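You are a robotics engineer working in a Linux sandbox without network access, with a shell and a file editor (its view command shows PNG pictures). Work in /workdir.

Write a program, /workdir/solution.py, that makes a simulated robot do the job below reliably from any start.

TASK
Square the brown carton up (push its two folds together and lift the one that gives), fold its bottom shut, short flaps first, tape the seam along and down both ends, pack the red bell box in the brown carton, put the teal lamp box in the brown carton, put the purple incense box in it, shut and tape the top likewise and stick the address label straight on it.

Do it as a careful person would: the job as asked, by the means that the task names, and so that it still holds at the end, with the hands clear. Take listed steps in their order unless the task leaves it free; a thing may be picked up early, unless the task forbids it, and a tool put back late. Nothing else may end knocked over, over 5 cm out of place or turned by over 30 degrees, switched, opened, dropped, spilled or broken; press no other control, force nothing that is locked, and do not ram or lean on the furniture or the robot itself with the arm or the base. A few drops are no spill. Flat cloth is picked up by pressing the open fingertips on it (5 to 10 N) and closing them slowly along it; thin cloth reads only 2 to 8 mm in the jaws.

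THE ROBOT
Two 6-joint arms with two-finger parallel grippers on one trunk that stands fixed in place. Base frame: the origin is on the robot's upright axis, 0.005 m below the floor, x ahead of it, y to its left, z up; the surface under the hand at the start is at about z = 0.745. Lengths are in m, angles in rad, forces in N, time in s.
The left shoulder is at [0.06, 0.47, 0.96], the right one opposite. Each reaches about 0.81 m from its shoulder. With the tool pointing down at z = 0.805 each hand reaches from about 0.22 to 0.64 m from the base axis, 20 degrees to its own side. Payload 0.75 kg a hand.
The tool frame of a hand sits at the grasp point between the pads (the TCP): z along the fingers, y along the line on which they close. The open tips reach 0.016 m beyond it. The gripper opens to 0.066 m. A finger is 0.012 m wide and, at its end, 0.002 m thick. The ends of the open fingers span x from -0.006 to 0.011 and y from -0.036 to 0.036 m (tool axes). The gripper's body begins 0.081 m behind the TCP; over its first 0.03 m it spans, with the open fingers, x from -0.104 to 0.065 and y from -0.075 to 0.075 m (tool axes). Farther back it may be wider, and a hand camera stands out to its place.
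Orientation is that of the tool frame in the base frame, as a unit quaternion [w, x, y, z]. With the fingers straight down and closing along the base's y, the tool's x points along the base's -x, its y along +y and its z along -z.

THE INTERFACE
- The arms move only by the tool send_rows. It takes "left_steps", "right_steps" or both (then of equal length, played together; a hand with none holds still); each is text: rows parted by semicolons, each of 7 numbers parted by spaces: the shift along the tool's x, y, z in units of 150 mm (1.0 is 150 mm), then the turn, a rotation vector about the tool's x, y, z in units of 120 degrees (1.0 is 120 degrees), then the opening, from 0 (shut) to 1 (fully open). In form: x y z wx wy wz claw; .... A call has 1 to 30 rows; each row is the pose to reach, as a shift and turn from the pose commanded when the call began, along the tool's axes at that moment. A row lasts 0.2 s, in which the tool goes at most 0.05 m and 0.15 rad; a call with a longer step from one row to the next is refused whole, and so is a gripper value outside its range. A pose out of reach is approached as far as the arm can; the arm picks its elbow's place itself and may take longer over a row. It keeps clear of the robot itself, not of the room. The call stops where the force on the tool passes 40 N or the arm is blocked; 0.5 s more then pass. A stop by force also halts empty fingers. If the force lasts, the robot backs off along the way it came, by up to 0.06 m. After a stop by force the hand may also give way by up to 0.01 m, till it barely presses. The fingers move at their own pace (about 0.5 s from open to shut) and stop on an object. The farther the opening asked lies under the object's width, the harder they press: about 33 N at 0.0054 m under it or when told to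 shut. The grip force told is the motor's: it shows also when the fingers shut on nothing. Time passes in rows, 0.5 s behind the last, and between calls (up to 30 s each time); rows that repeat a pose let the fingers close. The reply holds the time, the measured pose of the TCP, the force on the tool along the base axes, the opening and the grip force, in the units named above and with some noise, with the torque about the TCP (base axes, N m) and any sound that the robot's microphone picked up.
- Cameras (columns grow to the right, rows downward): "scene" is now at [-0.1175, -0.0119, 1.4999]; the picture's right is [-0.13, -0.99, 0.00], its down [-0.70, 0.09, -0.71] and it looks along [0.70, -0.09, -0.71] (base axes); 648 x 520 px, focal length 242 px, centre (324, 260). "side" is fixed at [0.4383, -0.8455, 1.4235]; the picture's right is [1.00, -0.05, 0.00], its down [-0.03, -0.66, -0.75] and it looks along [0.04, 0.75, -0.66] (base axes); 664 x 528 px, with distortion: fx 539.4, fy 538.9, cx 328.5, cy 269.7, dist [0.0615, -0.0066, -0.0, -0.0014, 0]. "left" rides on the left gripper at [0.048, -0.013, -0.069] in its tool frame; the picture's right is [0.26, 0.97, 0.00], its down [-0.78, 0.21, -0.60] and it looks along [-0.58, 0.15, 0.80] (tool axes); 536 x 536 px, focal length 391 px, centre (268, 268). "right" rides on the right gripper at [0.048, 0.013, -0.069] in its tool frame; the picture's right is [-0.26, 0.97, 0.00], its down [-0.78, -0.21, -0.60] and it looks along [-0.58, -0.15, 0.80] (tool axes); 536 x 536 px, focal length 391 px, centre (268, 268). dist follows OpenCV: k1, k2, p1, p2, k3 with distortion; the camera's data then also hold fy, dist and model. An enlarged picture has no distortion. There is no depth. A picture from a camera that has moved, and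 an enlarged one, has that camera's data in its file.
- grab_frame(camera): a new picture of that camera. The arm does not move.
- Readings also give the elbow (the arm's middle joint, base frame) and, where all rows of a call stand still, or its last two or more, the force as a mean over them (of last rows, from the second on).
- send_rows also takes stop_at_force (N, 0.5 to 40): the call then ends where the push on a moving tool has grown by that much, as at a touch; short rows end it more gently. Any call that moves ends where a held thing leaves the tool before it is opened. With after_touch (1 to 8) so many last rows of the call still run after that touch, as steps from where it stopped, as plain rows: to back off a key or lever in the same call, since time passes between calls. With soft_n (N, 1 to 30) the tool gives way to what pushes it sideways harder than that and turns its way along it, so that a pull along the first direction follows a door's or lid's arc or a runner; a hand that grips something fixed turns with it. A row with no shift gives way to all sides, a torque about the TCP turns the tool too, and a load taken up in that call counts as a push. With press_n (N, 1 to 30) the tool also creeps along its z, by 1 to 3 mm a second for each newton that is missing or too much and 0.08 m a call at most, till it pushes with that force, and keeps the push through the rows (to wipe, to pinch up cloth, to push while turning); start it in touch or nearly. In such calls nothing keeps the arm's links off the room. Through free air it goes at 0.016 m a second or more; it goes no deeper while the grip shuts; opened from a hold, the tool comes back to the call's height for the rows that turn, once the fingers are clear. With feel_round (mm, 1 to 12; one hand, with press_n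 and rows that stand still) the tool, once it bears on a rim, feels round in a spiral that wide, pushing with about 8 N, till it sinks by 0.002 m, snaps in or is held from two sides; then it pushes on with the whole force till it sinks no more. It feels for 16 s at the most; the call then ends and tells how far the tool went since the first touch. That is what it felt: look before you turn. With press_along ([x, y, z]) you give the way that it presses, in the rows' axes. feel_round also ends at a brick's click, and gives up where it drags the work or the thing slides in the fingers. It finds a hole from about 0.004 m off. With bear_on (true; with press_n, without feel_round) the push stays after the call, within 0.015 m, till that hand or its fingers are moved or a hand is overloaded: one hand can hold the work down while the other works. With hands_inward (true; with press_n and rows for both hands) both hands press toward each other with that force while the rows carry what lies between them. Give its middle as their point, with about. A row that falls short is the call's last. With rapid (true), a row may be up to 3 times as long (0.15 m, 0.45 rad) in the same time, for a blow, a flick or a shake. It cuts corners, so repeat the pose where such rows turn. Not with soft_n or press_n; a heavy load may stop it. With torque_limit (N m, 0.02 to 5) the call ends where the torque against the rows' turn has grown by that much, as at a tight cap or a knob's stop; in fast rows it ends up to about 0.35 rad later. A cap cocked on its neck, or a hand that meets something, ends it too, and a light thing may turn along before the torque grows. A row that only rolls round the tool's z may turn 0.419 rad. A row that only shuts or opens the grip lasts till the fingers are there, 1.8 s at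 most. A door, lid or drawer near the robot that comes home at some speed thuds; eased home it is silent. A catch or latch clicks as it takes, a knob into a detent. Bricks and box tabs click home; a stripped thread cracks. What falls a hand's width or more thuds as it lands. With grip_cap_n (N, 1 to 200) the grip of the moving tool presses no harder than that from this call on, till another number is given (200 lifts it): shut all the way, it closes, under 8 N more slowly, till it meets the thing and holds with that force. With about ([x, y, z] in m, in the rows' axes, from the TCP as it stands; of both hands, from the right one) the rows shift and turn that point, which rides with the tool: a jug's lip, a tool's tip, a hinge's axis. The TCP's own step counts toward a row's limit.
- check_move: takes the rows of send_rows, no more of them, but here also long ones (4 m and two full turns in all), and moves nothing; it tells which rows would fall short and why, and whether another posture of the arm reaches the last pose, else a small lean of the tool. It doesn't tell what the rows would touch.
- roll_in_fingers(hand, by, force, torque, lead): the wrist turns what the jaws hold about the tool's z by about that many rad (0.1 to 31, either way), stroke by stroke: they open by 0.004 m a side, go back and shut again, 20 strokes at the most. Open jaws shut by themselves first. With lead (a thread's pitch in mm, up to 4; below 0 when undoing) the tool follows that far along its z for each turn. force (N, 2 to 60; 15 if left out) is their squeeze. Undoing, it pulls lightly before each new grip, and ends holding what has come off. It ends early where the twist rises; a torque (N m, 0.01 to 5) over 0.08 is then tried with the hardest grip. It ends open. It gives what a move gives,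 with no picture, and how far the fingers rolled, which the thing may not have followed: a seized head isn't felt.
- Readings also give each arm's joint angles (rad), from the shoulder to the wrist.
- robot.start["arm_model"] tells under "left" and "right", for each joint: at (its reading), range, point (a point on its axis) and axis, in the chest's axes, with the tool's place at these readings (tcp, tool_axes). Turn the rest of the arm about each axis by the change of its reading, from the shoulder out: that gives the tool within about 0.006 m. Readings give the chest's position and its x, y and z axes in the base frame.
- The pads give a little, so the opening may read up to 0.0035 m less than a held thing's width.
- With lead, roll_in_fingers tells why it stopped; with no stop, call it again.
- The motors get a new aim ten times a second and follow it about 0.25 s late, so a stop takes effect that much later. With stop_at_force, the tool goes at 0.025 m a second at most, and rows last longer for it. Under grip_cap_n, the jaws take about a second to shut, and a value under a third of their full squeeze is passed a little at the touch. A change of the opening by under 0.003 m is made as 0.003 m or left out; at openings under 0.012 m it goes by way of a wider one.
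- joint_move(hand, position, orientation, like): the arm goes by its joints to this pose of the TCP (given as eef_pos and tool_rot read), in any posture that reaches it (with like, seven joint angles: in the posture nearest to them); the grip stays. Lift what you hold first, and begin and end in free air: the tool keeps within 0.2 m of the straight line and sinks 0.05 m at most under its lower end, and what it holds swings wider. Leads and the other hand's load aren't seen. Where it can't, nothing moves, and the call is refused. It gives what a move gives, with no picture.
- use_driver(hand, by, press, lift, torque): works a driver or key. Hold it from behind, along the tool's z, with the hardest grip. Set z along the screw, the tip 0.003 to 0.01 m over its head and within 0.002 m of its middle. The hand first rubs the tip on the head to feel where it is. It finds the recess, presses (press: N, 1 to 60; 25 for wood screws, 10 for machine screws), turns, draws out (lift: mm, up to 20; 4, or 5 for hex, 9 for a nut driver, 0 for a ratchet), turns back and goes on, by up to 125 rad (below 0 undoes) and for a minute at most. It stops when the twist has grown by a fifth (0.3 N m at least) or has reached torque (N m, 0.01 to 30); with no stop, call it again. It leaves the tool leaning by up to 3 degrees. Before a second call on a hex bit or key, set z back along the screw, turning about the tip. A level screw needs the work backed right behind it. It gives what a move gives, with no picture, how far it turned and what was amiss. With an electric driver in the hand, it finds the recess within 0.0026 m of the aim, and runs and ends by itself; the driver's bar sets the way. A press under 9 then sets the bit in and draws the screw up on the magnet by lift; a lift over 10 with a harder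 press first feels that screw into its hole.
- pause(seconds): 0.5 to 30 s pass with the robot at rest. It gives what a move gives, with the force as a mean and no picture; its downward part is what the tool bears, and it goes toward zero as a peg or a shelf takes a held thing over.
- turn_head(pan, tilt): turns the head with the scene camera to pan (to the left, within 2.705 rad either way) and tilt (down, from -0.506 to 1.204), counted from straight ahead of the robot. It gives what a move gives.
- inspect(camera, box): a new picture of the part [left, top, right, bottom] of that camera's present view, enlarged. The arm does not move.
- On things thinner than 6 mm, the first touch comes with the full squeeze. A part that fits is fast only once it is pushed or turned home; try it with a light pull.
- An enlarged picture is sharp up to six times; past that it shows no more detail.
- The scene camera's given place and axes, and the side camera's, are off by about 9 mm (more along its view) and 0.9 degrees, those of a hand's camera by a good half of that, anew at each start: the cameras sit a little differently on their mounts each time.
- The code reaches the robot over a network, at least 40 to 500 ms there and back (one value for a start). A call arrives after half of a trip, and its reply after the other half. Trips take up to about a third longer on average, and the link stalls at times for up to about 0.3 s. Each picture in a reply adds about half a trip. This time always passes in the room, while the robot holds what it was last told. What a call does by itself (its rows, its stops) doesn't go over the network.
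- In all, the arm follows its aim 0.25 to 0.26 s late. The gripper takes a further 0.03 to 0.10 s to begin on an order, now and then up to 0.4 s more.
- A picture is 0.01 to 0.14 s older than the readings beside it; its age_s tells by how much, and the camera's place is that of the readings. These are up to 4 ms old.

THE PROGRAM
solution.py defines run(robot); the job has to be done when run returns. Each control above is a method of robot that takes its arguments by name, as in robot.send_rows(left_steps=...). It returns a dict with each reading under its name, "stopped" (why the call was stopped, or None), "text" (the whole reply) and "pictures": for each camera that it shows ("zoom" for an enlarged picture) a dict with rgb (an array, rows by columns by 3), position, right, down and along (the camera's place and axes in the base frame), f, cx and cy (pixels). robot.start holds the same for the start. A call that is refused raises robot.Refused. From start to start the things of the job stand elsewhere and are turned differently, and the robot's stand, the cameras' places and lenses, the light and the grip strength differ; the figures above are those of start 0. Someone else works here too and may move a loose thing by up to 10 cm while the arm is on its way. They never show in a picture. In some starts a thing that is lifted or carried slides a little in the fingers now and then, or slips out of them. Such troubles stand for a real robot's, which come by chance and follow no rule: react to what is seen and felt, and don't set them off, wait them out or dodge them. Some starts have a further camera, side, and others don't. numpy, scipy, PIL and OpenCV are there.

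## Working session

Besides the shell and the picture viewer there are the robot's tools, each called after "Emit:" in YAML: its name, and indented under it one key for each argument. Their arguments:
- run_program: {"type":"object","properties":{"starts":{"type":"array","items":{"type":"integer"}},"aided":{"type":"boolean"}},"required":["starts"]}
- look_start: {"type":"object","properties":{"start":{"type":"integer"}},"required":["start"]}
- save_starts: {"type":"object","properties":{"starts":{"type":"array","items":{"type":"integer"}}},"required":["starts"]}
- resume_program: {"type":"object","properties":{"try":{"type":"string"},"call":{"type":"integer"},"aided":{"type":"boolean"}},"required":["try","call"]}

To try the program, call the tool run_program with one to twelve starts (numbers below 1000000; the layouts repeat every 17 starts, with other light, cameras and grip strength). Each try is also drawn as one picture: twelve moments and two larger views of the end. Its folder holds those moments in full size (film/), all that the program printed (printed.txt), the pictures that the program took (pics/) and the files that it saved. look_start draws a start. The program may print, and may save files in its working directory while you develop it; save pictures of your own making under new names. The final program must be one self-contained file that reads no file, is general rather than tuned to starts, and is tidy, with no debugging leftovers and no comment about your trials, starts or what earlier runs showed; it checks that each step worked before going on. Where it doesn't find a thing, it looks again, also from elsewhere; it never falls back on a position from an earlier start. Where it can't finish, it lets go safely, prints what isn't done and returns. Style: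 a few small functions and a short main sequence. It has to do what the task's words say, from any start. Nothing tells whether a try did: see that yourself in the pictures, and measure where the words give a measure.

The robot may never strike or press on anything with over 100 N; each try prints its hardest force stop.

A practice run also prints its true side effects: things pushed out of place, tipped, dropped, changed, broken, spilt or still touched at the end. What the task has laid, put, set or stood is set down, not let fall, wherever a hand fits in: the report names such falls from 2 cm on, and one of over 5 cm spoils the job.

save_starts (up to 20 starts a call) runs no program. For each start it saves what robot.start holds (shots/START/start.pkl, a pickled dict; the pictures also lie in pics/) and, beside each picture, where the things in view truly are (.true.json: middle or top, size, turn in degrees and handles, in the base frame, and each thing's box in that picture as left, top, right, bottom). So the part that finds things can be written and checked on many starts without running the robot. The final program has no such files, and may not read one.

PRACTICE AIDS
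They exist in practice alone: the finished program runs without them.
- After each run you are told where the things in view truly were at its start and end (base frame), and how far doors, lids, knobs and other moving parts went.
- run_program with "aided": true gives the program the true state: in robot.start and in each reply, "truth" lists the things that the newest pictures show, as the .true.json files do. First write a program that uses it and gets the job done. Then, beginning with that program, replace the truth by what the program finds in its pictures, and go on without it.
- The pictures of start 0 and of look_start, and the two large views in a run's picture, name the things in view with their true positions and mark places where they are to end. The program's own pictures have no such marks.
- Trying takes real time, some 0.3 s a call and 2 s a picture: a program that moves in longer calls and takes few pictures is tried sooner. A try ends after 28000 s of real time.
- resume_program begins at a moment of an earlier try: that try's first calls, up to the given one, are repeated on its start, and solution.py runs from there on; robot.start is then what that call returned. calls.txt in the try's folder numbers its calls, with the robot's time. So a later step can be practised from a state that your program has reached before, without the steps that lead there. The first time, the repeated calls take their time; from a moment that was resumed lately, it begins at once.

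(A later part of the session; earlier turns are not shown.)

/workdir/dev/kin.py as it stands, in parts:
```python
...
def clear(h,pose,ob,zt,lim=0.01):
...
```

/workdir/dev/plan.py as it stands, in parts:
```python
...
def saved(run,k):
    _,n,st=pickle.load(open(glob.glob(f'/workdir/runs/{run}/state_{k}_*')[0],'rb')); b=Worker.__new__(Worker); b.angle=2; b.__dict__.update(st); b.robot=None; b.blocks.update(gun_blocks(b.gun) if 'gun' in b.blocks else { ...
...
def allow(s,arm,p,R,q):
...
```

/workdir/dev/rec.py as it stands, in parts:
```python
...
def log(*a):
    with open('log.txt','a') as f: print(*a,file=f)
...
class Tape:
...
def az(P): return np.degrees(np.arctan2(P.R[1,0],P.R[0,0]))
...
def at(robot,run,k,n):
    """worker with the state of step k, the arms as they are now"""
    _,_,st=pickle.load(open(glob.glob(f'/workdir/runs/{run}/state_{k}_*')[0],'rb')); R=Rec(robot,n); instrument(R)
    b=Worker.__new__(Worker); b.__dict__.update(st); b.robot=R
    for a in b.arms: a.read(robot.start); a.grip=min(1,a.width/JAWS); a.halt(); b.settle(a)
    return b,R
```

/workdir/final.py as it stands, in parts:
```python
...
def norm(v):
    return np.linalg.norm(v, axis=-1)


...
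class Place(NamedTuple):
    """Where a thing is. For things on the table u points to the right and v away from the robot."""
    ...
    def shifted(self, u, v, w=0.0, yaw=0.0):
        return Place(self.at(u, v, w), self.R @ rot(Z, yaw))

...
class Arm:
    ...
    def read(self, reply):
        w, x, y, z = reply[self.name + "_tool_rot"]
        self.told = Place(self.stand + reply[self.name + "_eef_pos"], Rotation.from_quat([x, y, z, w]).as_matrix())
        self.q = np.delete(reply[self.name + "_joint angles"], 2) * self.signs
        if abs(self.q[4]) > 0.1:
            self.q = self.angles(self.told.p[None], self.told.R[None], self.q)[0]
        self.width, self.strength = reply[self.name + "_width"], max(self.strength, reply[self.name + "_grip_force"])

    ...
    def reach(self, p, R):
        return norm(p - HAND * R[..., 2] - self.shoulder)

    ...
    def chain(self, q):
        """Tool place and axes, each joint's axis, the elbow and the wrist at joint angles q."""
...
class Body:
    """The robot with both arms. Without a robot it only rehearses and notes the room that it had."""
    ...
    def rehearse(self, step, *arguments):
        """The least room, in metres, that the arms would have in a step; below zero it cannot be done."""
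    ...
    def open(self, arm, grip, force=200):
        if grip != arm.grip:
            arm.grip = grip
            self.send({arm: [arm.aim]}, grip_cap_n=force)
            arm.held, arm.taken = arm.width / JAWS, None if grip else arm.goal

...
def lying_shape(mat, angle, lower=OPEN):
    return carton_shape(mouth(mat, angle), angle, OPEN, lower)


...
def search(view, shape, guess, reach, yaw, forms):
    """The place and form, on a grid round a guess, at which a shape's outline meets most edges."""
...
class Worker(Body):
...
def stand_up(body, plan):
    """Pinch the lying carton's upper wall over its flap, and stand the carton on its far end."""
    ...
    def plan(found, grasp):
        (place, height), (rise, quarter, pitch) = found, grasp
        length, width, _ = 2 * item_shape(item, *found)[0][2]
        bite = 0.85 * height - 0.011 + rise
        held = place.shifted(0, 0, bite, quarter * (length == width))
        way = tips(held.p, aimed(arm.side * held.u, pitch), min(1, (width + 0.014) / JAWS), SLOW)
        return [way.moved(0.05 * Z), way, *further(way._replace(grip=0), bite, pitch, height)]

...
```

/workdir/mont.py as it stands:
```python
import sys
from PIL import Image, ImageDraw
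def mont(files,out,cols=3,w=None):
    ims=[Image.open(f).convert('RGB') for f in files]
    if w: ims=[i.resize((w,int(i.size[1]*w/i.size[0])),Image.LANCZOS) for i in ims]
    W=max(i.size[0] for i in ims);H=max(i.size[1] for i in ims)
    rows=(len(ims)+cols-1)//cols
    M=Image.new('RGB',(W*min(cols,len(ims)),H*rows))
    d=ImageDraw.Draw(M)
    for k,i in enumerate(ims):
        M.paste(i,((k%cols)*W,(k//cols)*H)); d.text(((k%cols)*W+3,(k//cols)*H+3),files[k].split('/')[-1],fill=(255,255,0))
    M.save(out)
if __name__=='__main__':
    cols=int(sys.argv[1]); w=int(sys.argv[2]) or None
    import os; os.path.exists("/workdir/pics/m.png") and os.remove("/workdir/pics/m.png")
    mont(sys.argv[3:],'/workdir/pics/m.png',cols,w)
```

```bash
cd /workdir && grep -h -o "chose stand_up \[.*\]" runs/{9,10,11}*/log.txt | sort | uniq -c; grep -l "chose stand_up \[.*-\(30\|15\)\]" runs/*/log.txt; cat dev/plan.py
```

```text
      2 chose stand_up [-0.05, 14]
      3 chose stand_up [-0.05, 38]
      4 chose stand_up [0, -15]
      3 chose stand_up [0, -30]
     32 chose stand_up [0, 14]
      1 chose stand_up [0, 28]
      1 chose stand_up [0.05, -15]
      9 chose stand_up [0.05, 14]
runs/073_start3/log.txt
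runs/087_start27/log.txt
runs/092_start35/log.txt
runs/092_start36/log.txt
runs/094_start35/log.txt
runs/096_start35/log.txt
runs/096_start40/log.txt
runs/097_start35/log.txt
runs/097_start43/log.txt
runs/099_start48/log.txt
runs/103_start52/log.txt
runs/103_start53/log.txt
runs/103_start58/log.txt
runs/103_start60/log.txt
runs/109_start60/log.txt
runs/109_start65/log.txt
runs/111_start77/log.txt
runs/111_start78/log.txt
"""Offline rehearsal on the 17 layouts (practice only)."""
import sys,time,traceback,json,glob; sys.path.insert(0,'/workdir/dev')
from rec import *
def truth(s):
    T={}
    for f in glob.glob(f'/workdir/shots/{s}/pics/*.true.json'):
        d=json.load(open(f)); d=d if isinstance(d,list) else d.get('things',d)
        for t in d: T[t['name']]=t
    return T
def world(s):
    T=truth(s); o=T.get('red bell box') or T['teal lamp box']; R=rot(Z,o['yaw'])
    B=Place(np.array(o['centre'])-R@[-0.05 if 'red' in o['name'] else 0.05,0.044,o['size'][2]/2+0.012],R)
    b=Worker.__new__(Worker); Body.__init__(b,type('R',(),dict(start=pickle.load(open(f'/workdir/shots/{s}/start.pkl','rb'))))); b.robot=None
    c=T['brown carton']; b.mat=Place(np.r_[c['centre'][:2],B.p[2]],rot(Z,c['yaw'])); b.board=B; b.lower=OPEN; b.angle=2; g=T.get('red tape gun')
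    b.gun=Place(np.ravel(g['handles']),rot(Z,g['yaw'])) if g else B.shifted(b.mat.within(B).p[0]+.445,-.12,.041,90)
    b.blocks.update(table=B.block((-0.5, -0.2, -0.5), (1, 0.6, -0.011)), board=board_shape(B)[0],feeder=B.block((-0.06, -0.155, 0), (0.06, -0.011, 0.087)),beyond=B.block((0.1, 0.36, 0), (0.7, 0.6, 0.35)),**gun_blocks(b.gun))
    for it,c in zip(ITEMS,[(-.05,.044),(.05,.044),(0,.129)]): b.blocks[it],=item_shape(it,B.shifted(*c,BOARD),it.size[2])
    b.seen=bool(g); return b
def saved(run,k):
    _,n,st=pickle.load(open(glob.glob(f'/workdir/runs/{run}/state_{k}_*')[0],'rb')); b=Worker.__new__(Worker); b.angle=2; b.__dict__.update(st); b.robot=None; b.blocks.update(gun_blocks(b.gun) if 'gun' in b.blocks else {}); return b
REC={}
def allow(s,arm,p,R,q):
    tag=where()+arm.name[0]
    r=norm(p-HAND*R[...,2]-arm.shoulder); m=q-arm.offsets; j=np.minimum(m-LOWEST,HIGHEST-m).min(0)
    d={'far':(FARTHEST-.01*arm.weight-r.max())/(1+.5*arm.weight),'near':r.min()-NEAREST,f'q{j.argmin()}':0.1*j.min()-0.003,'jerk':0.1*(0.9-np.abs(np.diff(q,axis=0,prepend=q[:1])).max())}
    bl=arm.balls(q)
    for n,b in s.blocks.items(): d[n if type(n) is str else n.name[:4]]=clearance(bl[0][:,4:],bl[1][4:],[b]).min()
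    o=s.other(arm); c,rr=o.balls(o.target[None])
    d['arm']=(norm(bl[0][:,4:,None]-c[0])-bl[1][4:,None]-rr).min()
    for k,v in d.items():
        if v<0.03: s.rec={**s.rec,tag+' '+k:min(s.rec.get(tag+' '+k,1),v)}
    s.room=min(s.room,min(d.values()))
def choose(self,step,options,ample=0):
    best,widest=None,-9
    for o in options:
        room=self.rehearse(step,o)
        if room>widest: best,widest=o,room
        if widest>.012: break
    return best
def where():
    f=sys._getframe()
    while f and not('stages' in f.f_code.co_filename and f.f_code.co_name[0]!='<' and f.f_code.co_name not in('approach','pick')): f=f.f_back
    return f'{f.f_code.co_name}:{f.f_lineno}' if f else ''

def diag(b,job,cands,top=1,name=None):
    t=time.time(); rooms=[]
    for c in cands:
        rooms.append(b.rehearse(job,c))
        if rooms[-1]>.012: break
    t=time.time()-t; old=Body.allow,Body.choose; Body.allow,Body.choose=allow,choose; out=[]; b.rec={}
    for c in [cands[i] for i in np.argsort(rooms)[::-1][:top]] if max(rooms)>-.003 else cands[:40]:
        P=c[0] if type(c) is tuple and isinstance(c[0],Place) else c
        tag=f'{P.within(b.board).p[:2].round(3)} az{az(P):.0f} {c[1:] if P is not c else ""}' if isinstance(P,Place) else str(c)
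        ds=[]; b.rehearse(lambda d,c:(ds.append(d),job(d,c)),c); r=sorted((round(1000*v),k) for k,v in ds[0].rec.items()) or [(30,'')]; out.append((r[0][0],tag,r))
    out.sort(reverse=True); Body.allow,Body.choose=old
    for o in out[:top]: print('  ',job.__name__ if name is None else name,f'{sum(r>0 for r in rooms)}/{len(rooms)} {t:.0f}s',o[1],'; '.join(f'{k} {v}' for v,k in o[2][:3] if v<max(6,o[0]+1)))grep: runs/9*/log.txt: No such file or directory
```

View /workdir/runs/111_start78/film/09_478s.png

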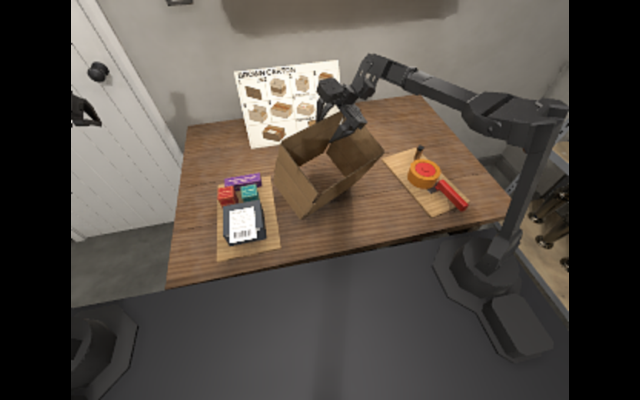

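```bash
cd /workdir && for f in $(grep -l "chose stand_up \[.*-\(30\|15\)\]" runs/{09[6-9],1}*/log.txt); do echo "$f $(grep -A3 'chose stand_up \[.*-\(30\|15\)\]' $f | grep -v '^--' | cut -c1-110 | grep 'chose stand_up\|standing\|stand_up' | head -3 | tr '\n' ' ')"; done; cat > /tmp/w/su2.py <<'E'
import sys; sys.path.insert(0,'/workdir/dev')
from plan import *
import re
for run in sys.argv[1:]:
  b=saved(run,2); L=open(f'/workdir/runs/{run}/log.txt').read(); m=re.search(r"work_at \(array\(\[\s*([-\d.]+)\s*,\s*([-\d.]+)\s*\]\), \d+, 'az', (-\d+)",L)
  spot=Place(b.board.at(float(m[1]),float(m[2]),2*HALF+FLAP),rot(Z,float(m[3]))); goal=spot.shifted(-0.01,0)
  b.work=lying_shape(b.mat,b.angle); print(run,b.mat.p[:2].round(2),round(az(b.mat)),round(b.angle),end=' ')
  for off in (0,0.05,-0.05): print('|',off,*[f'{s}:{max(-9,round(1000*b.rehearse(stand_up,(goal,off,s))))}' for s in (14,28,38,0,-8,-15,-22,-30) if abs(off-.0016*s)<.08],end=' ')
  print()
E
python3 /tmp/w/su2.py 111_start78 111_start77 109_start60 109_start65 103_start52 103_start53 103_start58
```

```text
runs/096_start35/log.txt    chose stand_up [0, -15] room 15 cpu 0 [126] standing carton [0.74] moved[ 9 -2] 0 70.7 err[0 1 1] -1 90  [144] standing carton [0.87] moved[-2 -3] -0 92.2 err[0 0 1] 0 90 lw=92 
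runs/096_start40/log.txt    chose stand_up [0, -15] room 24 cpu 0 [190] standing carton [0.71] moved[ 7 -1] -0 72.2 err[-1  0 -1] -0 90  [209] standing carton [0.79] moved[ 1 -1] 0 90.0 err[ 0  1 -1] 1 90 lw=90 
runs/097_start35/log.txt    chose stand_up [0, -15] room 14 cpu 0 [126] standing carton [0.84, 0.51] moved[15 -2] -0 78.8 err[0 1 0] -0 90  [143] standing carton [0.87] moved[-1 -1] 0 90.2 err[-1  1  0] 0 90 lw=90 
runs/097_start43/log.txt    chose stand_up [0, -15] room 8 cpu 0 [138] standing carton [0.76, 0.54] moved[14  0] -0 79.9 err[ 4 -1  1] -1 90  [156] standing carton [0.81, 0.84] moved[-2 -1] -0 89.0 err[0 0 1] 0 90 btf=2 lw=89 
runs/099_start48/log.txt    chose stand_up [0, -15] room 22 cpu 0 [138] standing carton [0.83] moved[14 -2] 1 79.5 err[ 0 -1  2] 0 90  [155] standing carton [0.85] moved[1 1] 0 89.8 err[ 1 -1  2] -0 90 lw=90 
runs/103_start52/log.txt    chose stand_up [0, -15] room 22 cpu 0 [128] standing carton [0.81] moved[13 -1] -1 80.4 err[2 0 0] -0 90  [145] standing carton [0.84] moved[-1 -2] 0 89.9 err[0 1 0] -0 90 lw=90 
runs/103_start53/log.txt    chose stand_up [0, -30] room 29 cpu 0 [130] stand_up:179: stopped in row 11 (right hand): the force on the tool passed its limit at 40 N (the readin [134] stand_up:179:  right hand out of reach, approached as far as the arm can: row 1 (row 1: the arm can't ta 
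runs/103_start58/log.txt    chose stand_up [0, -30] room 15 cpu 0 [133] stand_up:179: stopped in row 22 (right hand): the force on the tool passed its limit at 40 N (the readin [142] standing carton [0.83] moved[14 -5] 2 77.5 err[ 3 -1 -1] -1 90 bbf=-2 
runs/103_start60/log.txt    chose stand_up [0, -15] room 4 cpu 0 [136] standing carton [0.86] moved[13 -5] 0 78.5 err[-1  0  2] 1 90  [154] standing carton [0.83] moved[ 1 -3] -0 89.4 err[0 0 2] 0 90 btf=2 lw=90 
runs/109_start60/log.txt    chose stand_up [0, -15] room 8 cpu 0 [139] standing carton [0.85] moved[ 6 -3] 0 74.1 err[-1  0  2] 1 90  [158] standing carton [0.83] moved[ 0 -6] 0 89.2 err[-2  0  2] 0 90 lw=90 
runs/109_start65/log.txt    chose stand_up [0, -15] room 25 cpu 0 [134] stand_up:189: stopped in row 13 (right hand): the force on the tool passed its limit at 40 N (the readin [142] standing carton [0.81] moved[22 -2] 1 80.0 err[-1  0  2] 1 90  
runs/111_start77/log.txt    chose stand_up [0.05, -15] room 9 cpu 0 [131] standing carton [0.83] moved[14 -4] 1 80.6 err[ 1 -1  2] -0 90  [149] standing carton [0.79] moved[ 0 -5] 1 88.6 err[-1 -1  2] -0 90 lw=88 
runs/111_start78/log.txt    chose stand_up [0, -30] room 31 cpu 0 [126] stand_up:189: stopped in row 11 (right hand): the force on the tool passed its limit at 40 N (the readin [128] stand_up:189: stopped (right hand): the force on the tool passed its limit at 40 N (the readings are fro 
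111_start78 [ 0.46 -0.31] -68 88 | 0 14:-9 28:-7 38:-7 0:-9 -8:-9 -15:-9 -22:7 -30:31 | 0.05 14:-9 28:-9 38:-9 0:-9 -8:-9 -15:11 | -0.05 14:-1 0:-9 -8:-9 -15:-9 -22:-9 -30:13 
111_start77 [ 0.4  -0.22] -97 71 | 0 14:-9 28:-9 38:-9 0:-9 -8:2 -15:11 -22:16 -30:-9 | 0.05 14:8 28:8 38:8 0:8 -8:16 -15:9 | -0.05 14:-9 0:-9 -8:-9 -15:-5 -22:7 -30:19 
109_start60 [ 0.41 -0.23] -97 71 | 0 14:-9 28:-9 38:-9 0:-9 -8:-4 -15:5 -22:-2 -30:-9 | 0.05 14:1 28:1 38:1 0:1 -8:9 -15:-9 | -0.05 14:-9 0:-9 -8:-9 -15:-9 -22:0 -30:2 
109_start65 [ 0.43 -0.24] -99 71 | 0 14:9 28:9 38:9 0:9 -8:20 -15:26 -22:-1 -30:-9 | 0.05 14:25 28:25 38:25 0:25 -8:25 -15:-9 | -0.05 14:-9 0:-9 -8:2 -15:13 -22:24 -30:5 
103_start52 [ 0.41 -0.21] -94 71 | 0 14:2 28:2 38:2 0:2 -8:12 -15:21 -22:3 -30:-9 | 0.05 14:17 28:17 38:17 0:17 -8:25 -15:-5 | -0.05 14:-9 0:-9 -8:-4 -15:6 -22:17 -30:9 
103_start53 [ 0.51 -0.24] -79 70 | 0 14:4 28:4 38:4 0:4 -8:1 -15:-8 -22:1 -30:29 | 0.05 14:16 28:16 38:16 0:-3 -8:-9 -15:-9 | -0.05 14:-9 0:-9 -8:-2 -15:-8 -22:-9 -30:21 
103_start58 [ 0.49 -0.26] -79 70 | 0 14:-9 28:-9 38:-9 0:-4 -8:-9 -15:-9 -22:-9 -30:14 | 0.05 14:-1 28:-1 38:-1 0:-9 -8:-9 -15:-9 | -0.05 14:-9 0:-9 -8:-9 -15:-9 -22:-9 -30:-2 
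```

```bash
cd /workdir && cat > /tmp/w/su3.py <<'E'
import sys; sys.path.insert(0,'/workdir/dev')
from plan import *
import plan,re
Q=[]
def al(s,arm,p,R,q): Q.append(q); plan.allow(s,arm,p,R,q)
Body.allow=al
for run in sys.argv[1:]:
  b=saved(run,2); L=open(f'/workdir/runs/{run}/log.txt').read(); m=re.search(r"work_at \(array\(\[\s*([-\d.]+)\s*,\s*([-\d.]+)\s*\]\), \d+, 'az', (-\d+)",L)
  spot=Place(b.board.at(float(m[1]),float(m[2]),2*HALF+FLAP),rot(Z,float(m[3]))); goal=spot.shifted(-0.01,0); b.rec={}
  b.work=lying_shape(b.mat,b.angle); print(run,b.mat.p[:2].round(2),round(az(b.mat)),round(b.angle))
  for off,s in [(0,14),(0,38),(0,-15),(0,-22),(0,-30),(.05,14),(.05,-15),(-.05,14)]:
    ds=[]; Q.clear(); b.rehearse(lambda d,c:(ds.append(d),stand_up(d,c)),(goal,off,s)); r=sorted((round(1000*v),k.split()[-1]) for k,v in ds[0].rec.items())
    q=np.vstack(Q[1:]); i=np.abs(q[:,4]).argmin()
    print('  ',off,s,r[:2],'q4',q[0,4].round(2),q[i,4].round(2),f'at {i}/{len(q)}',q[-1,4].round(2),'q3',q[0,3].round(1),q[-1,3].round(1),'lens',[len(x) for x in Q[1:]])
E
python3 /tmp/w/su3.py 111_start78 103_start58 111_start77 111_start84
```

```text
111_start78 [ 0.46 -0.31] -68 88
   0 14 [(-28, 'near'), (-7, 'q3')] q4 1.38 0.24 at 29/62 1.47 q3 -1.9 -0.1 lens [15, 37, 10]
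   0 38 [(-7, 'q3'), (18, 'far')] q4 1.52 0.24 at 29/62 1.47 q3 -1.4 -0.1 lens [15, 37, 10]
   0 -15 [(-32, 'near'), (-9, 'shoulder')] q4 -1.38 -0.21 at 30/62 -1.3 q3 -1.2 -2.9 lens [15, 37, 10]
   0 -22 [(7, 'near'), (21, 'q2')] q4 -1.41 -0.4 at 30/62 -1.25 q3 -1.4 -2.8 lens [15, 37, 10]
   0 -30 [] q4 -1.45 -0.62 at 31/62 -1.24 q3 -1.6 -2.6 lens [15, 37, 10]
   0.05 14 [(-62, 'near'), (-45, 'shoulder')] q4 1.38 0.07 at 29/62 1.41 q3 -2.4 -0.1 lens [15, 37, 10]
   0.05 -15 [(11, 'near'), (13, 'q3')] q4 -1.4 -0.37 at 30/62 -1.3 q3 -1.4 -2.9 lens [15, 37, 10]
   -0.05 14 [(-1, 'far'), (15, 'near')] q4 1.4 0.39 at 29/62 1.55 q3 -1.7 -0.1 lens [15, 37, 10]
103_start58 [ 0.49 -0.26] -79 70
   0 14 [(-16, 'far'), (13, 'q2')] q4 1.36 0.43 at 28/59 1.62 q3 -1.8 -0.1 lens [15, 34, 10]
   0 38 [(-16, 'far'), (13, 'q2')] q4 1.57 0.43 at 28/59 1.62 q3 -1.4 -0.1 lens [15, 34, 10]
   0 -15 [(-36, 'near'), (-3, 'shoulder')] q4 -1.35 0.04 at 29/59 1.4 q3 -0.2 0.2 lens [15, 34, 10]
   0 -22 [(-20, 'near'), (11, 'far')] q4 -1.36 -0.19 at 29/59 -1.34 q3 -0.7 -2.8 lens [15, 34, 10]
   0 -30 [(14, 'near'), (21, 'far')] q4 -1.36 -0.41 at 29/59 -1.31 q3 -1.0 -2.6 lens [15, 34, 10]
   0.05 14 [(-1, 'far'), (10, 'q3')] q4 1.35 0.3 at 28/60 1.53 q3 -1.9 -0.1 lens [15, 35, 10]
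   0.05 -15 [(-29, 'near'), (-3, 'jerk')] q4 -1.35 -0.14 at 29/60 -1.39 q3 -0.7 -2.9 lens [15, 35, 10]
   -0.05 14 [(-35, 'far'), (12, 'q1')] q4 1.38 0.54 at 28/59 1.83 q3 -1.7 -0.1 lens [15, 34, 10]
111_start77 [ 0.4  -0.22] -97 71
   0 14 [(-9, 'far'), (14, 'q2')] q4 1.67 0.9 at 30/59 1.57 q3 -1.2 -0.1 lens [15, 34, 10]
   0 38 [(-9, 'far'), (14, 'q2')] q4 1.97 0.9 at 30/59 1.57 q3 -1.0 -0.1 lens [15, 34, 10]
   0 -15 [(11, 'far'), (23, 'platform')] q4 1.44 0.53 at 30/59 1.35 q3 -1.5 0.2 lens [15, 34, 10]
   0 -22 [(16, 'near'), (21, 'far')] q4 1.42 0.35 at 30/59 1.29 q3 -1.7 0.3 lens [15, 34, 10]
   0 -30 [(-29, 'near'), (-16, 'jerk')] q4 1.45 0.13 at 30/59 1.25 q3 -1.9 0.5 lens [15, 34, 10]
   0.05 14 [(8, 'far'), (23, 'platform')] q4 1.64 0.81 at 31/61 1.49 q3 -1.1 -0.1 lens [15, 36, 10]
   0.05 -15 [(9, 'near'), (21, 'platform')] q4 1.45 0.44 at 31/61 1.34 q3 -1.4 0.2 lens [15, 36, 10]
   -0.05 14 [(-29, 'far'), (11, 'q1')] q4 1.7 0.98 at 30/59 1.81 q3 -1.2 -0.1 lens [15, 34, 10]
111_start84 [ 0.38 -0.31] -95 70
   0 14 [(16, 'platform'), (28, 'near')] q4 1.6 0.8 at 31/61 1.33 q3 -1.1 -0.1 lens [15, 36, 10]
   0 38 [(16, 'platform'), (28, 'near')] q4 1.81 0.8 at 31/61 1.33 q3 -0.9 -0.1 lens [15, 36, 10]
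   0 -15 [(-50, 'near'), (-26, 'shoulder')] q4 1.42 0.4 at 30/61 1.21 q3 -1.1 0.2 lens [15, 36, 10]
   0 -22 [(-85, 'near'), (-63, 'shoulder')] q4 1.31 0.18 at 30/61 1.19 q3 -1.0 0.4 lens [15, 36, 10]
   0 -30 [(-362, 'jerk'), (-277, 'q3')] q4 0.86 0.11 at 30/61 1.21 q3 -0.2 -5.7 lens [15, 36, 10]
   0.05 14 [(-18, 'near'), (2, 'shoulder')] q4 1.57 0.69 at 31/61 1.3 q3 -1.0 -0.1 lens [15, 36, 10]
   0.05 -15 [(-96, 'near'), (-70, 'shoulder')] q4 1.3 0.24 at 30/61 1.23 q3 -0.6 0.3 lens [15, 36, 10]
   -0.05 14 [(16, 'platform')] q4 1.64 0.89 at 30/59 1.38 q3 -1.1 -0.1 lens [15, 34, 10]
```

```bash
cd /workdir && cat > /tmp/w/fs.py <<'E'
import sys; sys.path.insert(0,'/workdir/dev')
from plan import *
import re
for run in sorted(glob.glob('/workdir/runs/1*/replies.pkl'))+sorted(glob.glob('/workdir/runs/09[6-9]*/replies.pkl')):
    run=run.split('/')[-2]; L=open(f'/workdir/runs/{run}/log.txt').read() if os.path.exists(f'/workdir/runs/{run}/log.txt') else ''
    if 'passed its limit' not in L: continue
    T=Tape(run); W=re.findall(r'\] (\w+):\d+: stopped[^\n]*passed its limit',L); j=0
    for i,(n,k,r) in enumerate(T.all):
        if r.get('stopped') and 'passed its limit' in r['stopped']:
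            h='left' if 'left' in r['stopped'] else 'right'; a=Arm(h,r); w=W[j] if j<len(W) else ''; j+=1
            if n=='send_rows': print(run,i,w,h[0],a.q.round(2),'reach',round(a.reach(*a.pose),3),'hor',round(norm((a.chain(a.q)[4]-a.shoulder)[:2]),2),np.round(r[h+'_wrist_force']))
E
python3 /tmp/w/fs.py 2>&1 | tail -40
```

```text
107_start67 386 pick r [ 0.52  0.3   1.74  0.75  0.56 -2.13] reach 0.435 hor 0.41 [-2.  0.  2.]
107_start67 390 pack r [ 0.91  0.56  1.58  0.34  0.51 -0.9 ] reach 0.467 hor 0.46 [-4. -3.  2.]
109_start65 134 stand_up r [ 0.61  0.61  0.94  0.23  1.42 -1.32] reach 0.565 hor 0.52 [-16. -11.  -6.]
111_start77 285 lower_gun r [-0.46  0.12  2.48  0.03  0.52  2.72] reach 0.253 hor 0.25 [-3.  4.  5.]
111_start78 126 stand_up r [ 0.57  0.5   1.13 -2.56 -1.33  1.73] reach 0.542 hor 0.5 [-5. -4. -2.]
111_start78 129 stand_up r [ 0.57  0.5   1.15 -2.54 -1.29  1.71] reach 0.538 hor 0.5 [-4. -4. -1.]
096_start37 225 lift r [-0.24  0.26  2.19  0.05  0.66  2.82] reach 0.331 hor 0.33 [ 3. -0.  2.]
096_start40 114 slide_flat r [ 0.28  0.49  1.9   0.12  0.76 -1.41] reach 0.399 hor 0.4 [1. 1. 4.]
096_start40 121 slide_flat r [ 0.29  0.51  1.87  0.11  0.77 -1.39] reach 0.406 hor 0.41 [1. 2. 5.]
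096_start40 128 slide_flat r [ 0.32  0.52  1.84  0.11  0.78 -1.36] reach 0.412 hor 0.41 [1. 1. 2.]
096_start40 131 slide_flat r [ 0.35  0.55  1.82  0.11  0.77 -1.33] reach 0.416 hor 0.42 [ 4.  2. -6.]
096_start45 95 slide_flat r [ 0.56  0.35  2.19  0.09  0.54 -0.66] reach 0.33 hor 0.33 [3. 1. 2.]
096_start45 308 lower_gun r [-0.29  0.04  2.56 -0.02  0.5   2.92] reach 0.229 hor 0.23 [-5.  1.  9.]
097_start35 483 roll r [ 1.43  1.07  1.05  1.06 -0.96 -2.25] reach 0.552 hor 0.55 [-1. -8. -1.]
097_start41 263 roll r [ 1.52  0.96  0.97  1.27 -1.03 -2.33] reach 0.562 hor 0.56 [ -1. -17.  -2.]
097_start41 266 roll r [ 1.5   0.96  1.06  1.25 -1.04 -2.13] reach 0.55 hor 0.55 [-0. -4. -2.]
097_start41 269 roll r [ 1.49  0.96  1.12  1.26 -1.04 -1.96] reach 0.542 hor 0.54 [-1. -4. -2.]
097_start41 290 tip_over r [ 0.41  0.26  2.39 -0.59 -0.55  0.73] reach 0.276 hor 0.28 [-3. -4.  2.]
097_start41 293 tip_over r [ 0.47  0.03  2.49 -0.83 -0.96  0.62] reach 0.249 hor 0.24 [-6. -4.  3.]
097_start42 256 roll r [ 1.45  0.91  1.09  1.24 -1.04 -2.29] reach 0.547 hor 0.55 [ -2. -15.  -2.]
097_start42 352 pick r [ 0.15  0.42  1.93  0.97  0.62 -2.55] reach 0.393 hor 0.39 [0. 1. 7.]
097_start42 355 pick r [ 0.15  0.42  1.93  0.96  0.61 -2.53] reach 0.393 hor 0.39 [-2.  0.  5.]
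097_start43 260 roll r [ 1.38  0.89  1.09  1.2  -0.97 -2.07] reach 0.547 hor 0.55 [ -3. -17.  -2.]
097_start43 263 roll r [ 1.37  0.88  1.16  1.19 -0.98 -1.85] reach 0.537 hor 0.54 [-1. -6. -2.]
099_start37 490 tear_off r [ 1.39  0.99  1.18  1.03 -1.04 -1.92] reach 0.535 hor 0.53 [-1.  2. -2.]
099_start37 493 tear_off r [ 1.39  0.98  1.2   1.03 -1.05 -1.89] reach 0.532 hor 0.53 [-3. -9.  0.]
099_start37 496 tear_off r [ 1.39  0.98  1.21  1.03 -1.05 -1.89] reach 0.53 hor 0.53 [-1. -4. -2.]
099_start37 499 tear_off r [ 1.4   0.98  1.22  1.03 -1.05 -1.88] reach 0.529 hor 0.53 [ 0.  2. -2.]
099_start41 258 tear_off r [ 1.54  0.91  1.16  0.99 -1.22 -2.14] reach 0.538 hor 0.54 [-0. -5. -1.]
099_start41 261 tear_off r [ 1.54  0.91  1.17  1.   -1.23 -2.11] reach 0.535 hor 0.54 [-0. -5. -2.]
099_start41 264 tear_off r [ 1.54  0.91  1.18  1.   -1.23 -2.11] reach 0.535 hor 0.53 [-1. -3. -2.]
099_start41 267 tear_off r [ 1.54  0.91  1.2   1.   -1.24 -2.09] reach 0.532 hor 0.53 [-1. -8. -2.]
099_start42 262 tear_off r [ 1.47  0.93  1.13  0.98 -1.2  -2.12] reach 0.541 hor 0.54 [ 0. -5. -2.]
099_start42 265 tear_off r [ 1.48  0.92  1.15  0.98 -1.21 -2.09] reach 0.538 hor 0.54 [-2. -2. -1.]
099_start42 268 tear_off r [ 1.48  0.92  1.16  0.99 -1.21 -2.09] reach 0.537 hor 0.54 [-1. -6. -2.]
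099_start42 271 tear_off r [ 1.48  0.92  1.16  0.99 -1.21 -2.08] reach 0.537 hor 0.54 [-2. -5. -1.]
099_start48 258 tear_off r [ 1.47  0.92  1.15  0.98 -1.24 -2.07] reach 0.539 hor 0.54 [-1. -7. -0.]
099_start48 261 tear_off r [ 1.47  0.92  1.16  0.98 -1.24 -2.04] reach 0.538 hor 0.54 [-1. -7. -1.]
099_start48 264 tear_off r [ 1.47  0.92  1.16  0.99 -1.24 -2.04] reach 0.537 hor 0.54 [-2. -7. -1.]
099_start48 267 tear_off r [ 1.47  0.92  1.17  0.98 -1.25 -2.03] reach 0.536 hor 0.54 [-0. -4. -2.]
```

```bash
cd /workdir && grep -n inspect runs/110_start77/calls.txt | tail -12 | cut -d: -f2 | tr '\n' ';'; echo; sed -n '268,320p' runs/110_start77/calls.txt | awk '{printf "%s %s %s; ",$1,$2,substr($4,1,4)}'; echo; grep inspect runs/110_start84/calls.txt | tail -9 | tr '\n' ';'; echo; sed -n '478,520p' runs/110_start84/calls.txt | awk '{printf "%s %s %s; ",$1,$2,substr($4,1,4)}'; python3 mont.py 4 380 $(ls runs/110_start77/pics/*.png | tail -8) $(ls runs/110_start84/pics/*.png | tail -4)
```

```text
147 549.9 s inspect;169 613.4 s inspect;191 680.8 s inspect;197 696.7 s inspect;202 709.6 s inspect;220 742.7 s inspect;221 743.5 s inspect;292 915.4 s inspect;293 916.6 s inspect;300 944.2 s inspect;303 948.2 s inspect;304 949.0 s inspect;
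268 848.9 send; 269 849.9 send; 270 850.9 send; 271 851.9 send; 272 852.9 send; 273 853.9 send; 274 854.9 send; 275 855.9 send; 276 856.9 send; 277 857.9 send; 278 864.5 send; 279 869.9 send; 280 871.3 send; 281 877.9 send; 282 880.5 send; 283 881.4 join; 284 888.0 send; 285 894.9 send; 286 901.4 send; 287 902.4 send; 288 908.2 send; 289 910.1 send; 290 914.5 send; 291 915.4 join; 292 915.4 insp; 293 916.6 insp; 294 926.7 send; 295 933.3 send; 296 935.3 send; 297 936.1 join; 298 942.7 send; 299 944.1 send; 300 944.2 insp; 301 947.4 send; 302 948.2 join; 303 948.2 insp; 304 949.0 insp; 305 955.6 send; 306 956.4 send; 307 959.6 send; 308 964.2 send; 309 968.6 send; 310 975.2 send; 311 980.0 send; 312 982.0 send; 313 987.8 send; 314 988.6 join; 315 995.2 send; 316 996.4 send; 317 999.1 send; 318 1006.3 send; 319 1009.7 send; 320 1010.5 join; 
435 1365.1 s inspect;440 1376.7 s inspect;443 1379.9 s inspect;461 1410.9 s inspect;462 1411.6 s inspect;499 1532.5 s inspect;505 1549.4 s inspect;508 1551.9 s inspect;509 1552.6 s inspect;
478 1468.1 send; 479 1469.2 send; 480 1474.6 send; 481 1475.3 join; 482 1477.3 send; 483 1483.8 send; 484 1485.5 send; 485 1486.7 send; 486 1490.0 send; 487 1492.6 send; 488 1493.8 send; 489 1499.2 send; 490 1500.0 join; 491 1506.5 send; 492 1513.1 send; 493 1519.6 send; 494 1520.3 send; 495 1526.6 send; 496 1528.3 send; 497 1531.7 send; 498 1532.5 join; 499 1532.5 insp; 500 1534.7 send; 501 1540.9 send; 502 1541.6 join; 503 1548.2 send; 504 1549.3 send; 505 1549.4 insp; 506 1551.1 send; 507 1551.8 join; 508 1551.9 insp; 509 1552.6 insp; 510 1561.2 send; 511 1561.9 join; 512 1563.6 send; 513 1564.4 join; 514 1565.5 join; 515 1566.6 send; 516 1567.4 join; 517 1568.1 join; 518 1569.5 send; 519 1570.2 join; 520 1575.6 send; 
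```

View /workdir/pics/m.png

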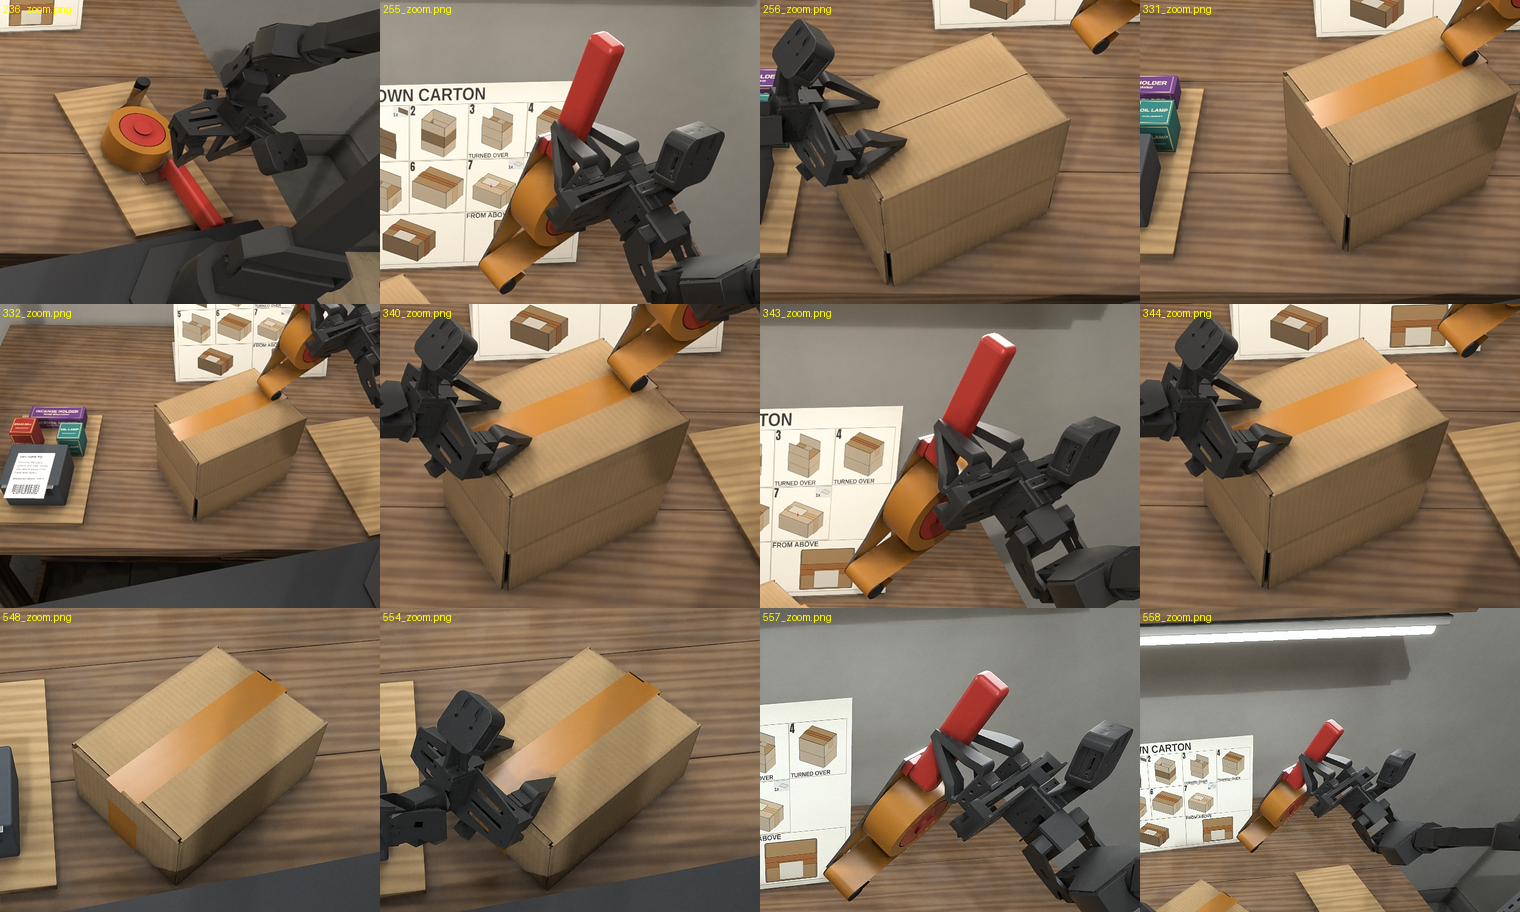

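```bash
cd /workdir && sed -n '/== 5/,/== 7/p' runs/111_start77/log.txt | cut -c1-170; sed -n '/== 11/,/== 12/p' runs/111_start84/log.txt | cut -c1-170; sed -n '221,268p' runs/110_start77/calls.txt | awk '{printf "%s %s %s; ",$1,$2,substr($4,1,1)}'; echo; sed -n '462,482p' runs/110_start84/calls.txt | awk '{printf "%s %s %s; ",$1,$2,substr($4,1,1)}'
```

```text
== 5 lay_tape call 221 t=719
[226] tape gun in the hand [0.46, 0.5, 0.6] moved[1 7] -3 err[-32 -12   8] 3 
[227] standing carton [0.73] moved[0 0] 0 88.7 err[0 0 2] 0 90 bbf=90 fbf=90 lbf=90 lw=88 rbf=91
   chose tape_right_half 0 room 45 cpu 0
[229] rips 0 fk 131,-1,-38 -70 true 117,-44,-52 -68 dh -16,33,-4 w21.9
[230] rips 0 fk 124,-4,-38 -71 true 110,-51,-55 -67 dh -17,33,-5 w21.9
[231] rips 0 fk 116,-8,-39 -71 true 101,-65,-60 -67 dh -19,34,-5 w21.9
[232] rips 0 fk 112,-11,-8 -72 true 96,-72,-33 -67 dh -20,34,-5 w21.9
[233] rips 0 fk 112,-11,-8 -72 true 95,-72,-31 -68 dh -20,34,-5 w21.9
[239] standing carton [0.76] moved[  7 -14] -8 40.0 46.5 err[0 0 2] -0 90 bbf=53 fbf=53 lbf=89 lw=88 rbf=91
[244] standing carton [0.75] moved[1 1] -0 88.5 err[1 0 2] -0 90 bbf=90 fbf=90 lbf=90 lw=88 rbf=91
[248] tape gun in the hand [0.28, 0.74] moved[ 17 -39] 26 err[ 4 -2  1] -5 
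[249] standing carton [0.72] moved[0 0] 0 88.7 err[ 0 -1  2] -0 90 bbf=90 fbf=90 lbf=90 lw=88 rbf=91
   chose tape_right_half 0 room 4 cpu 0
[251] rips 1 fk 134,0,-41 -71 true 133,0,-48 -70 dh -3,-3,-1 w21.6
[252] rips 2 fk 131,0,-5 -72 true 130,0,-11 -71 dh -2,-3,0 w21.6
[256] rips 6 fk 0,2,15 -3 true 2,2,12 -2 dh -1,-3,-2 w21.6
[261] rips 4 fk -81,2,15 -3 true -80,3,12 -2 dh -2,-3,-2 w21.6
[262] rips 2 fk -108,0,16 -3 true -107,3,12 -3 dh -1,-3,-3 w21.6
   chose tape_left_end [-12, -0.085, 27, 30] room 5 cpu 0
[269] rips 0 fk -135,2,-5 66 true -135,-12,-11 65 dh 0,-3,-3 w21.6
[270] rips 1 fk -132,1,-8 67 true -135,-13,-18 65 dh 1,-2,-2 w21.9
[271] rips 2 fk -131,-1,-32 68 true -134,-15,-43 66 dh 0,-2,-2 w21.9
[272] rips 0 fk -138,1,-29 66 true -142,-16,-42 63 dh 1,-2,-2 w21.9
[276] tear_off:510:  heard: snap
== 6 return_gun call 281 t=887
   chose lower_gun 0 room 29 cpu 0
[285] lower_gun:547: stopped in row 24 (right hand): the force on the tool passed its limit at 42 N (the readings are from after the stop); the commanded pose is now the 
[287] lower_gun:547: stopped (right hand): the force on the tool passed its limit at 40 N (the readings are from after the stop); the commanded pose is now the measured o
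[290] tape gun [0.8] moved[ 9 -6] 2 err[ 1 -1] 1 
[291] standing carton [0.68] moved[ 2 -1] 0 88.5 err[0 0 2] 0 90 rbf=90
== 7 turn_upright call 292 t=912
== 11 lay_tape call 469 t=1411
[472] tape gun in the hand [0.72] moved[3 5] 1 err[ 1 -1 -2] -0 
[473] standing carton [0.76] moved[0 0] -0 90.9 err[ 1 -2 -2] -0 90 bbf=90 btf=90 fbf=90 ftf=90 lbf=90 ltf=90 lw=88 rtf=90
   chose tape_right_half 0 room 10 cpu 0
[475] rips 1 fk 134,0,-39 -64 true 137,0,-41 -63 dh 1,3,4 w22.0
[476] rips 1 fk 132,0,-3 -73 true 136,0,-22 -67 dh -2,2,6 w23.1
[477] rips 1 fk 132,0,52 -64 true 140,-1,31 -57 dh -3,1,6 w23.4
[480] rips 6 fk 0,0,16 -3 true -2,0,15 -3 dh 0,0,0 w21.7
[486] rips 5 fk -81,0,16 -3 true -83,-2,16 -4 dh 0,0,-1 w21.7
[487] rips 1 fk -108,1,16 -3 true -111,-1,16 -4 dh 0,0,0 w21.7
   chose tape_left_end [12, -0.07, 43, 38] room 10 cpu 1
[494] rips 0 fk -136,-13,-6 66 true -137,2,-14 64 dh 2,0,0 w22.0
[495] rips 0 fk -131,-13,-3 68 true -137,4,-18 64 dh 4,1,2 w22.7
[496] rips 0 fk -126,-13,4 72 true -138,9,-24 64 dh 5,0,4 w23.8
[497] rips 0 fk -122,-11,16 78 true -138,13,-25 66 dh 7,0,6 w24.8
[498] rips 1 fk -120,-8,28 83 true -139,16,-28 66 dh 8,1,8 w26.2
[499] roll:458:  heard: rip, snap, rip
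[499] rips 2 fk -118,-6,14 87 true -139,15,-51 67 dh 8,2,10 w27.3
[500] rips 0 fk -115,-1,17 82 true -141,18,-46 63 dh 8,1,9 w27.3
[504] tear_off:510:  heard: snap
== 12 return_gun call 509 t=1532
221 743.5 i; 222 750.1 s; 223 750.9 s; 224 754.1 s; 225 758.7 s; 226 762.9 s; 227 769.5 s; 228 774.3 s; 229 775.7 s; 230 781.5 s; 231 782.3 j; 232 788.9 s; 233 790.1 s; 234 792.9 s; 235 795.2 s; 236 800.8 s; 237 802.0 s; 238 808.6 s; 239 811.0 s; 240 811.8 j; 241 814.0 s; 242 820.1 s; 243 821.3 s; 244 822.3 s; 245 823.3 s; 246 824.3 s; 247 825.3 s; 248 826.3 s; 249 827.3 s; 250 828.3 s; 251 829.3 s; 252 830.3 s; 253 831.3 s; 254 832.3 s; 255 833.3 s; 256 834.3 s; 257 835.2 s; 258 836.2 s; 259 837.2 s; 260 841.0 s; 261 842.0 s; 262 843.0 s; 263 844.0 s; 264 845.0 s; 265 846.0 s; 266 847.0 s; 267 848.0 s; 268 848.9 s; 
```

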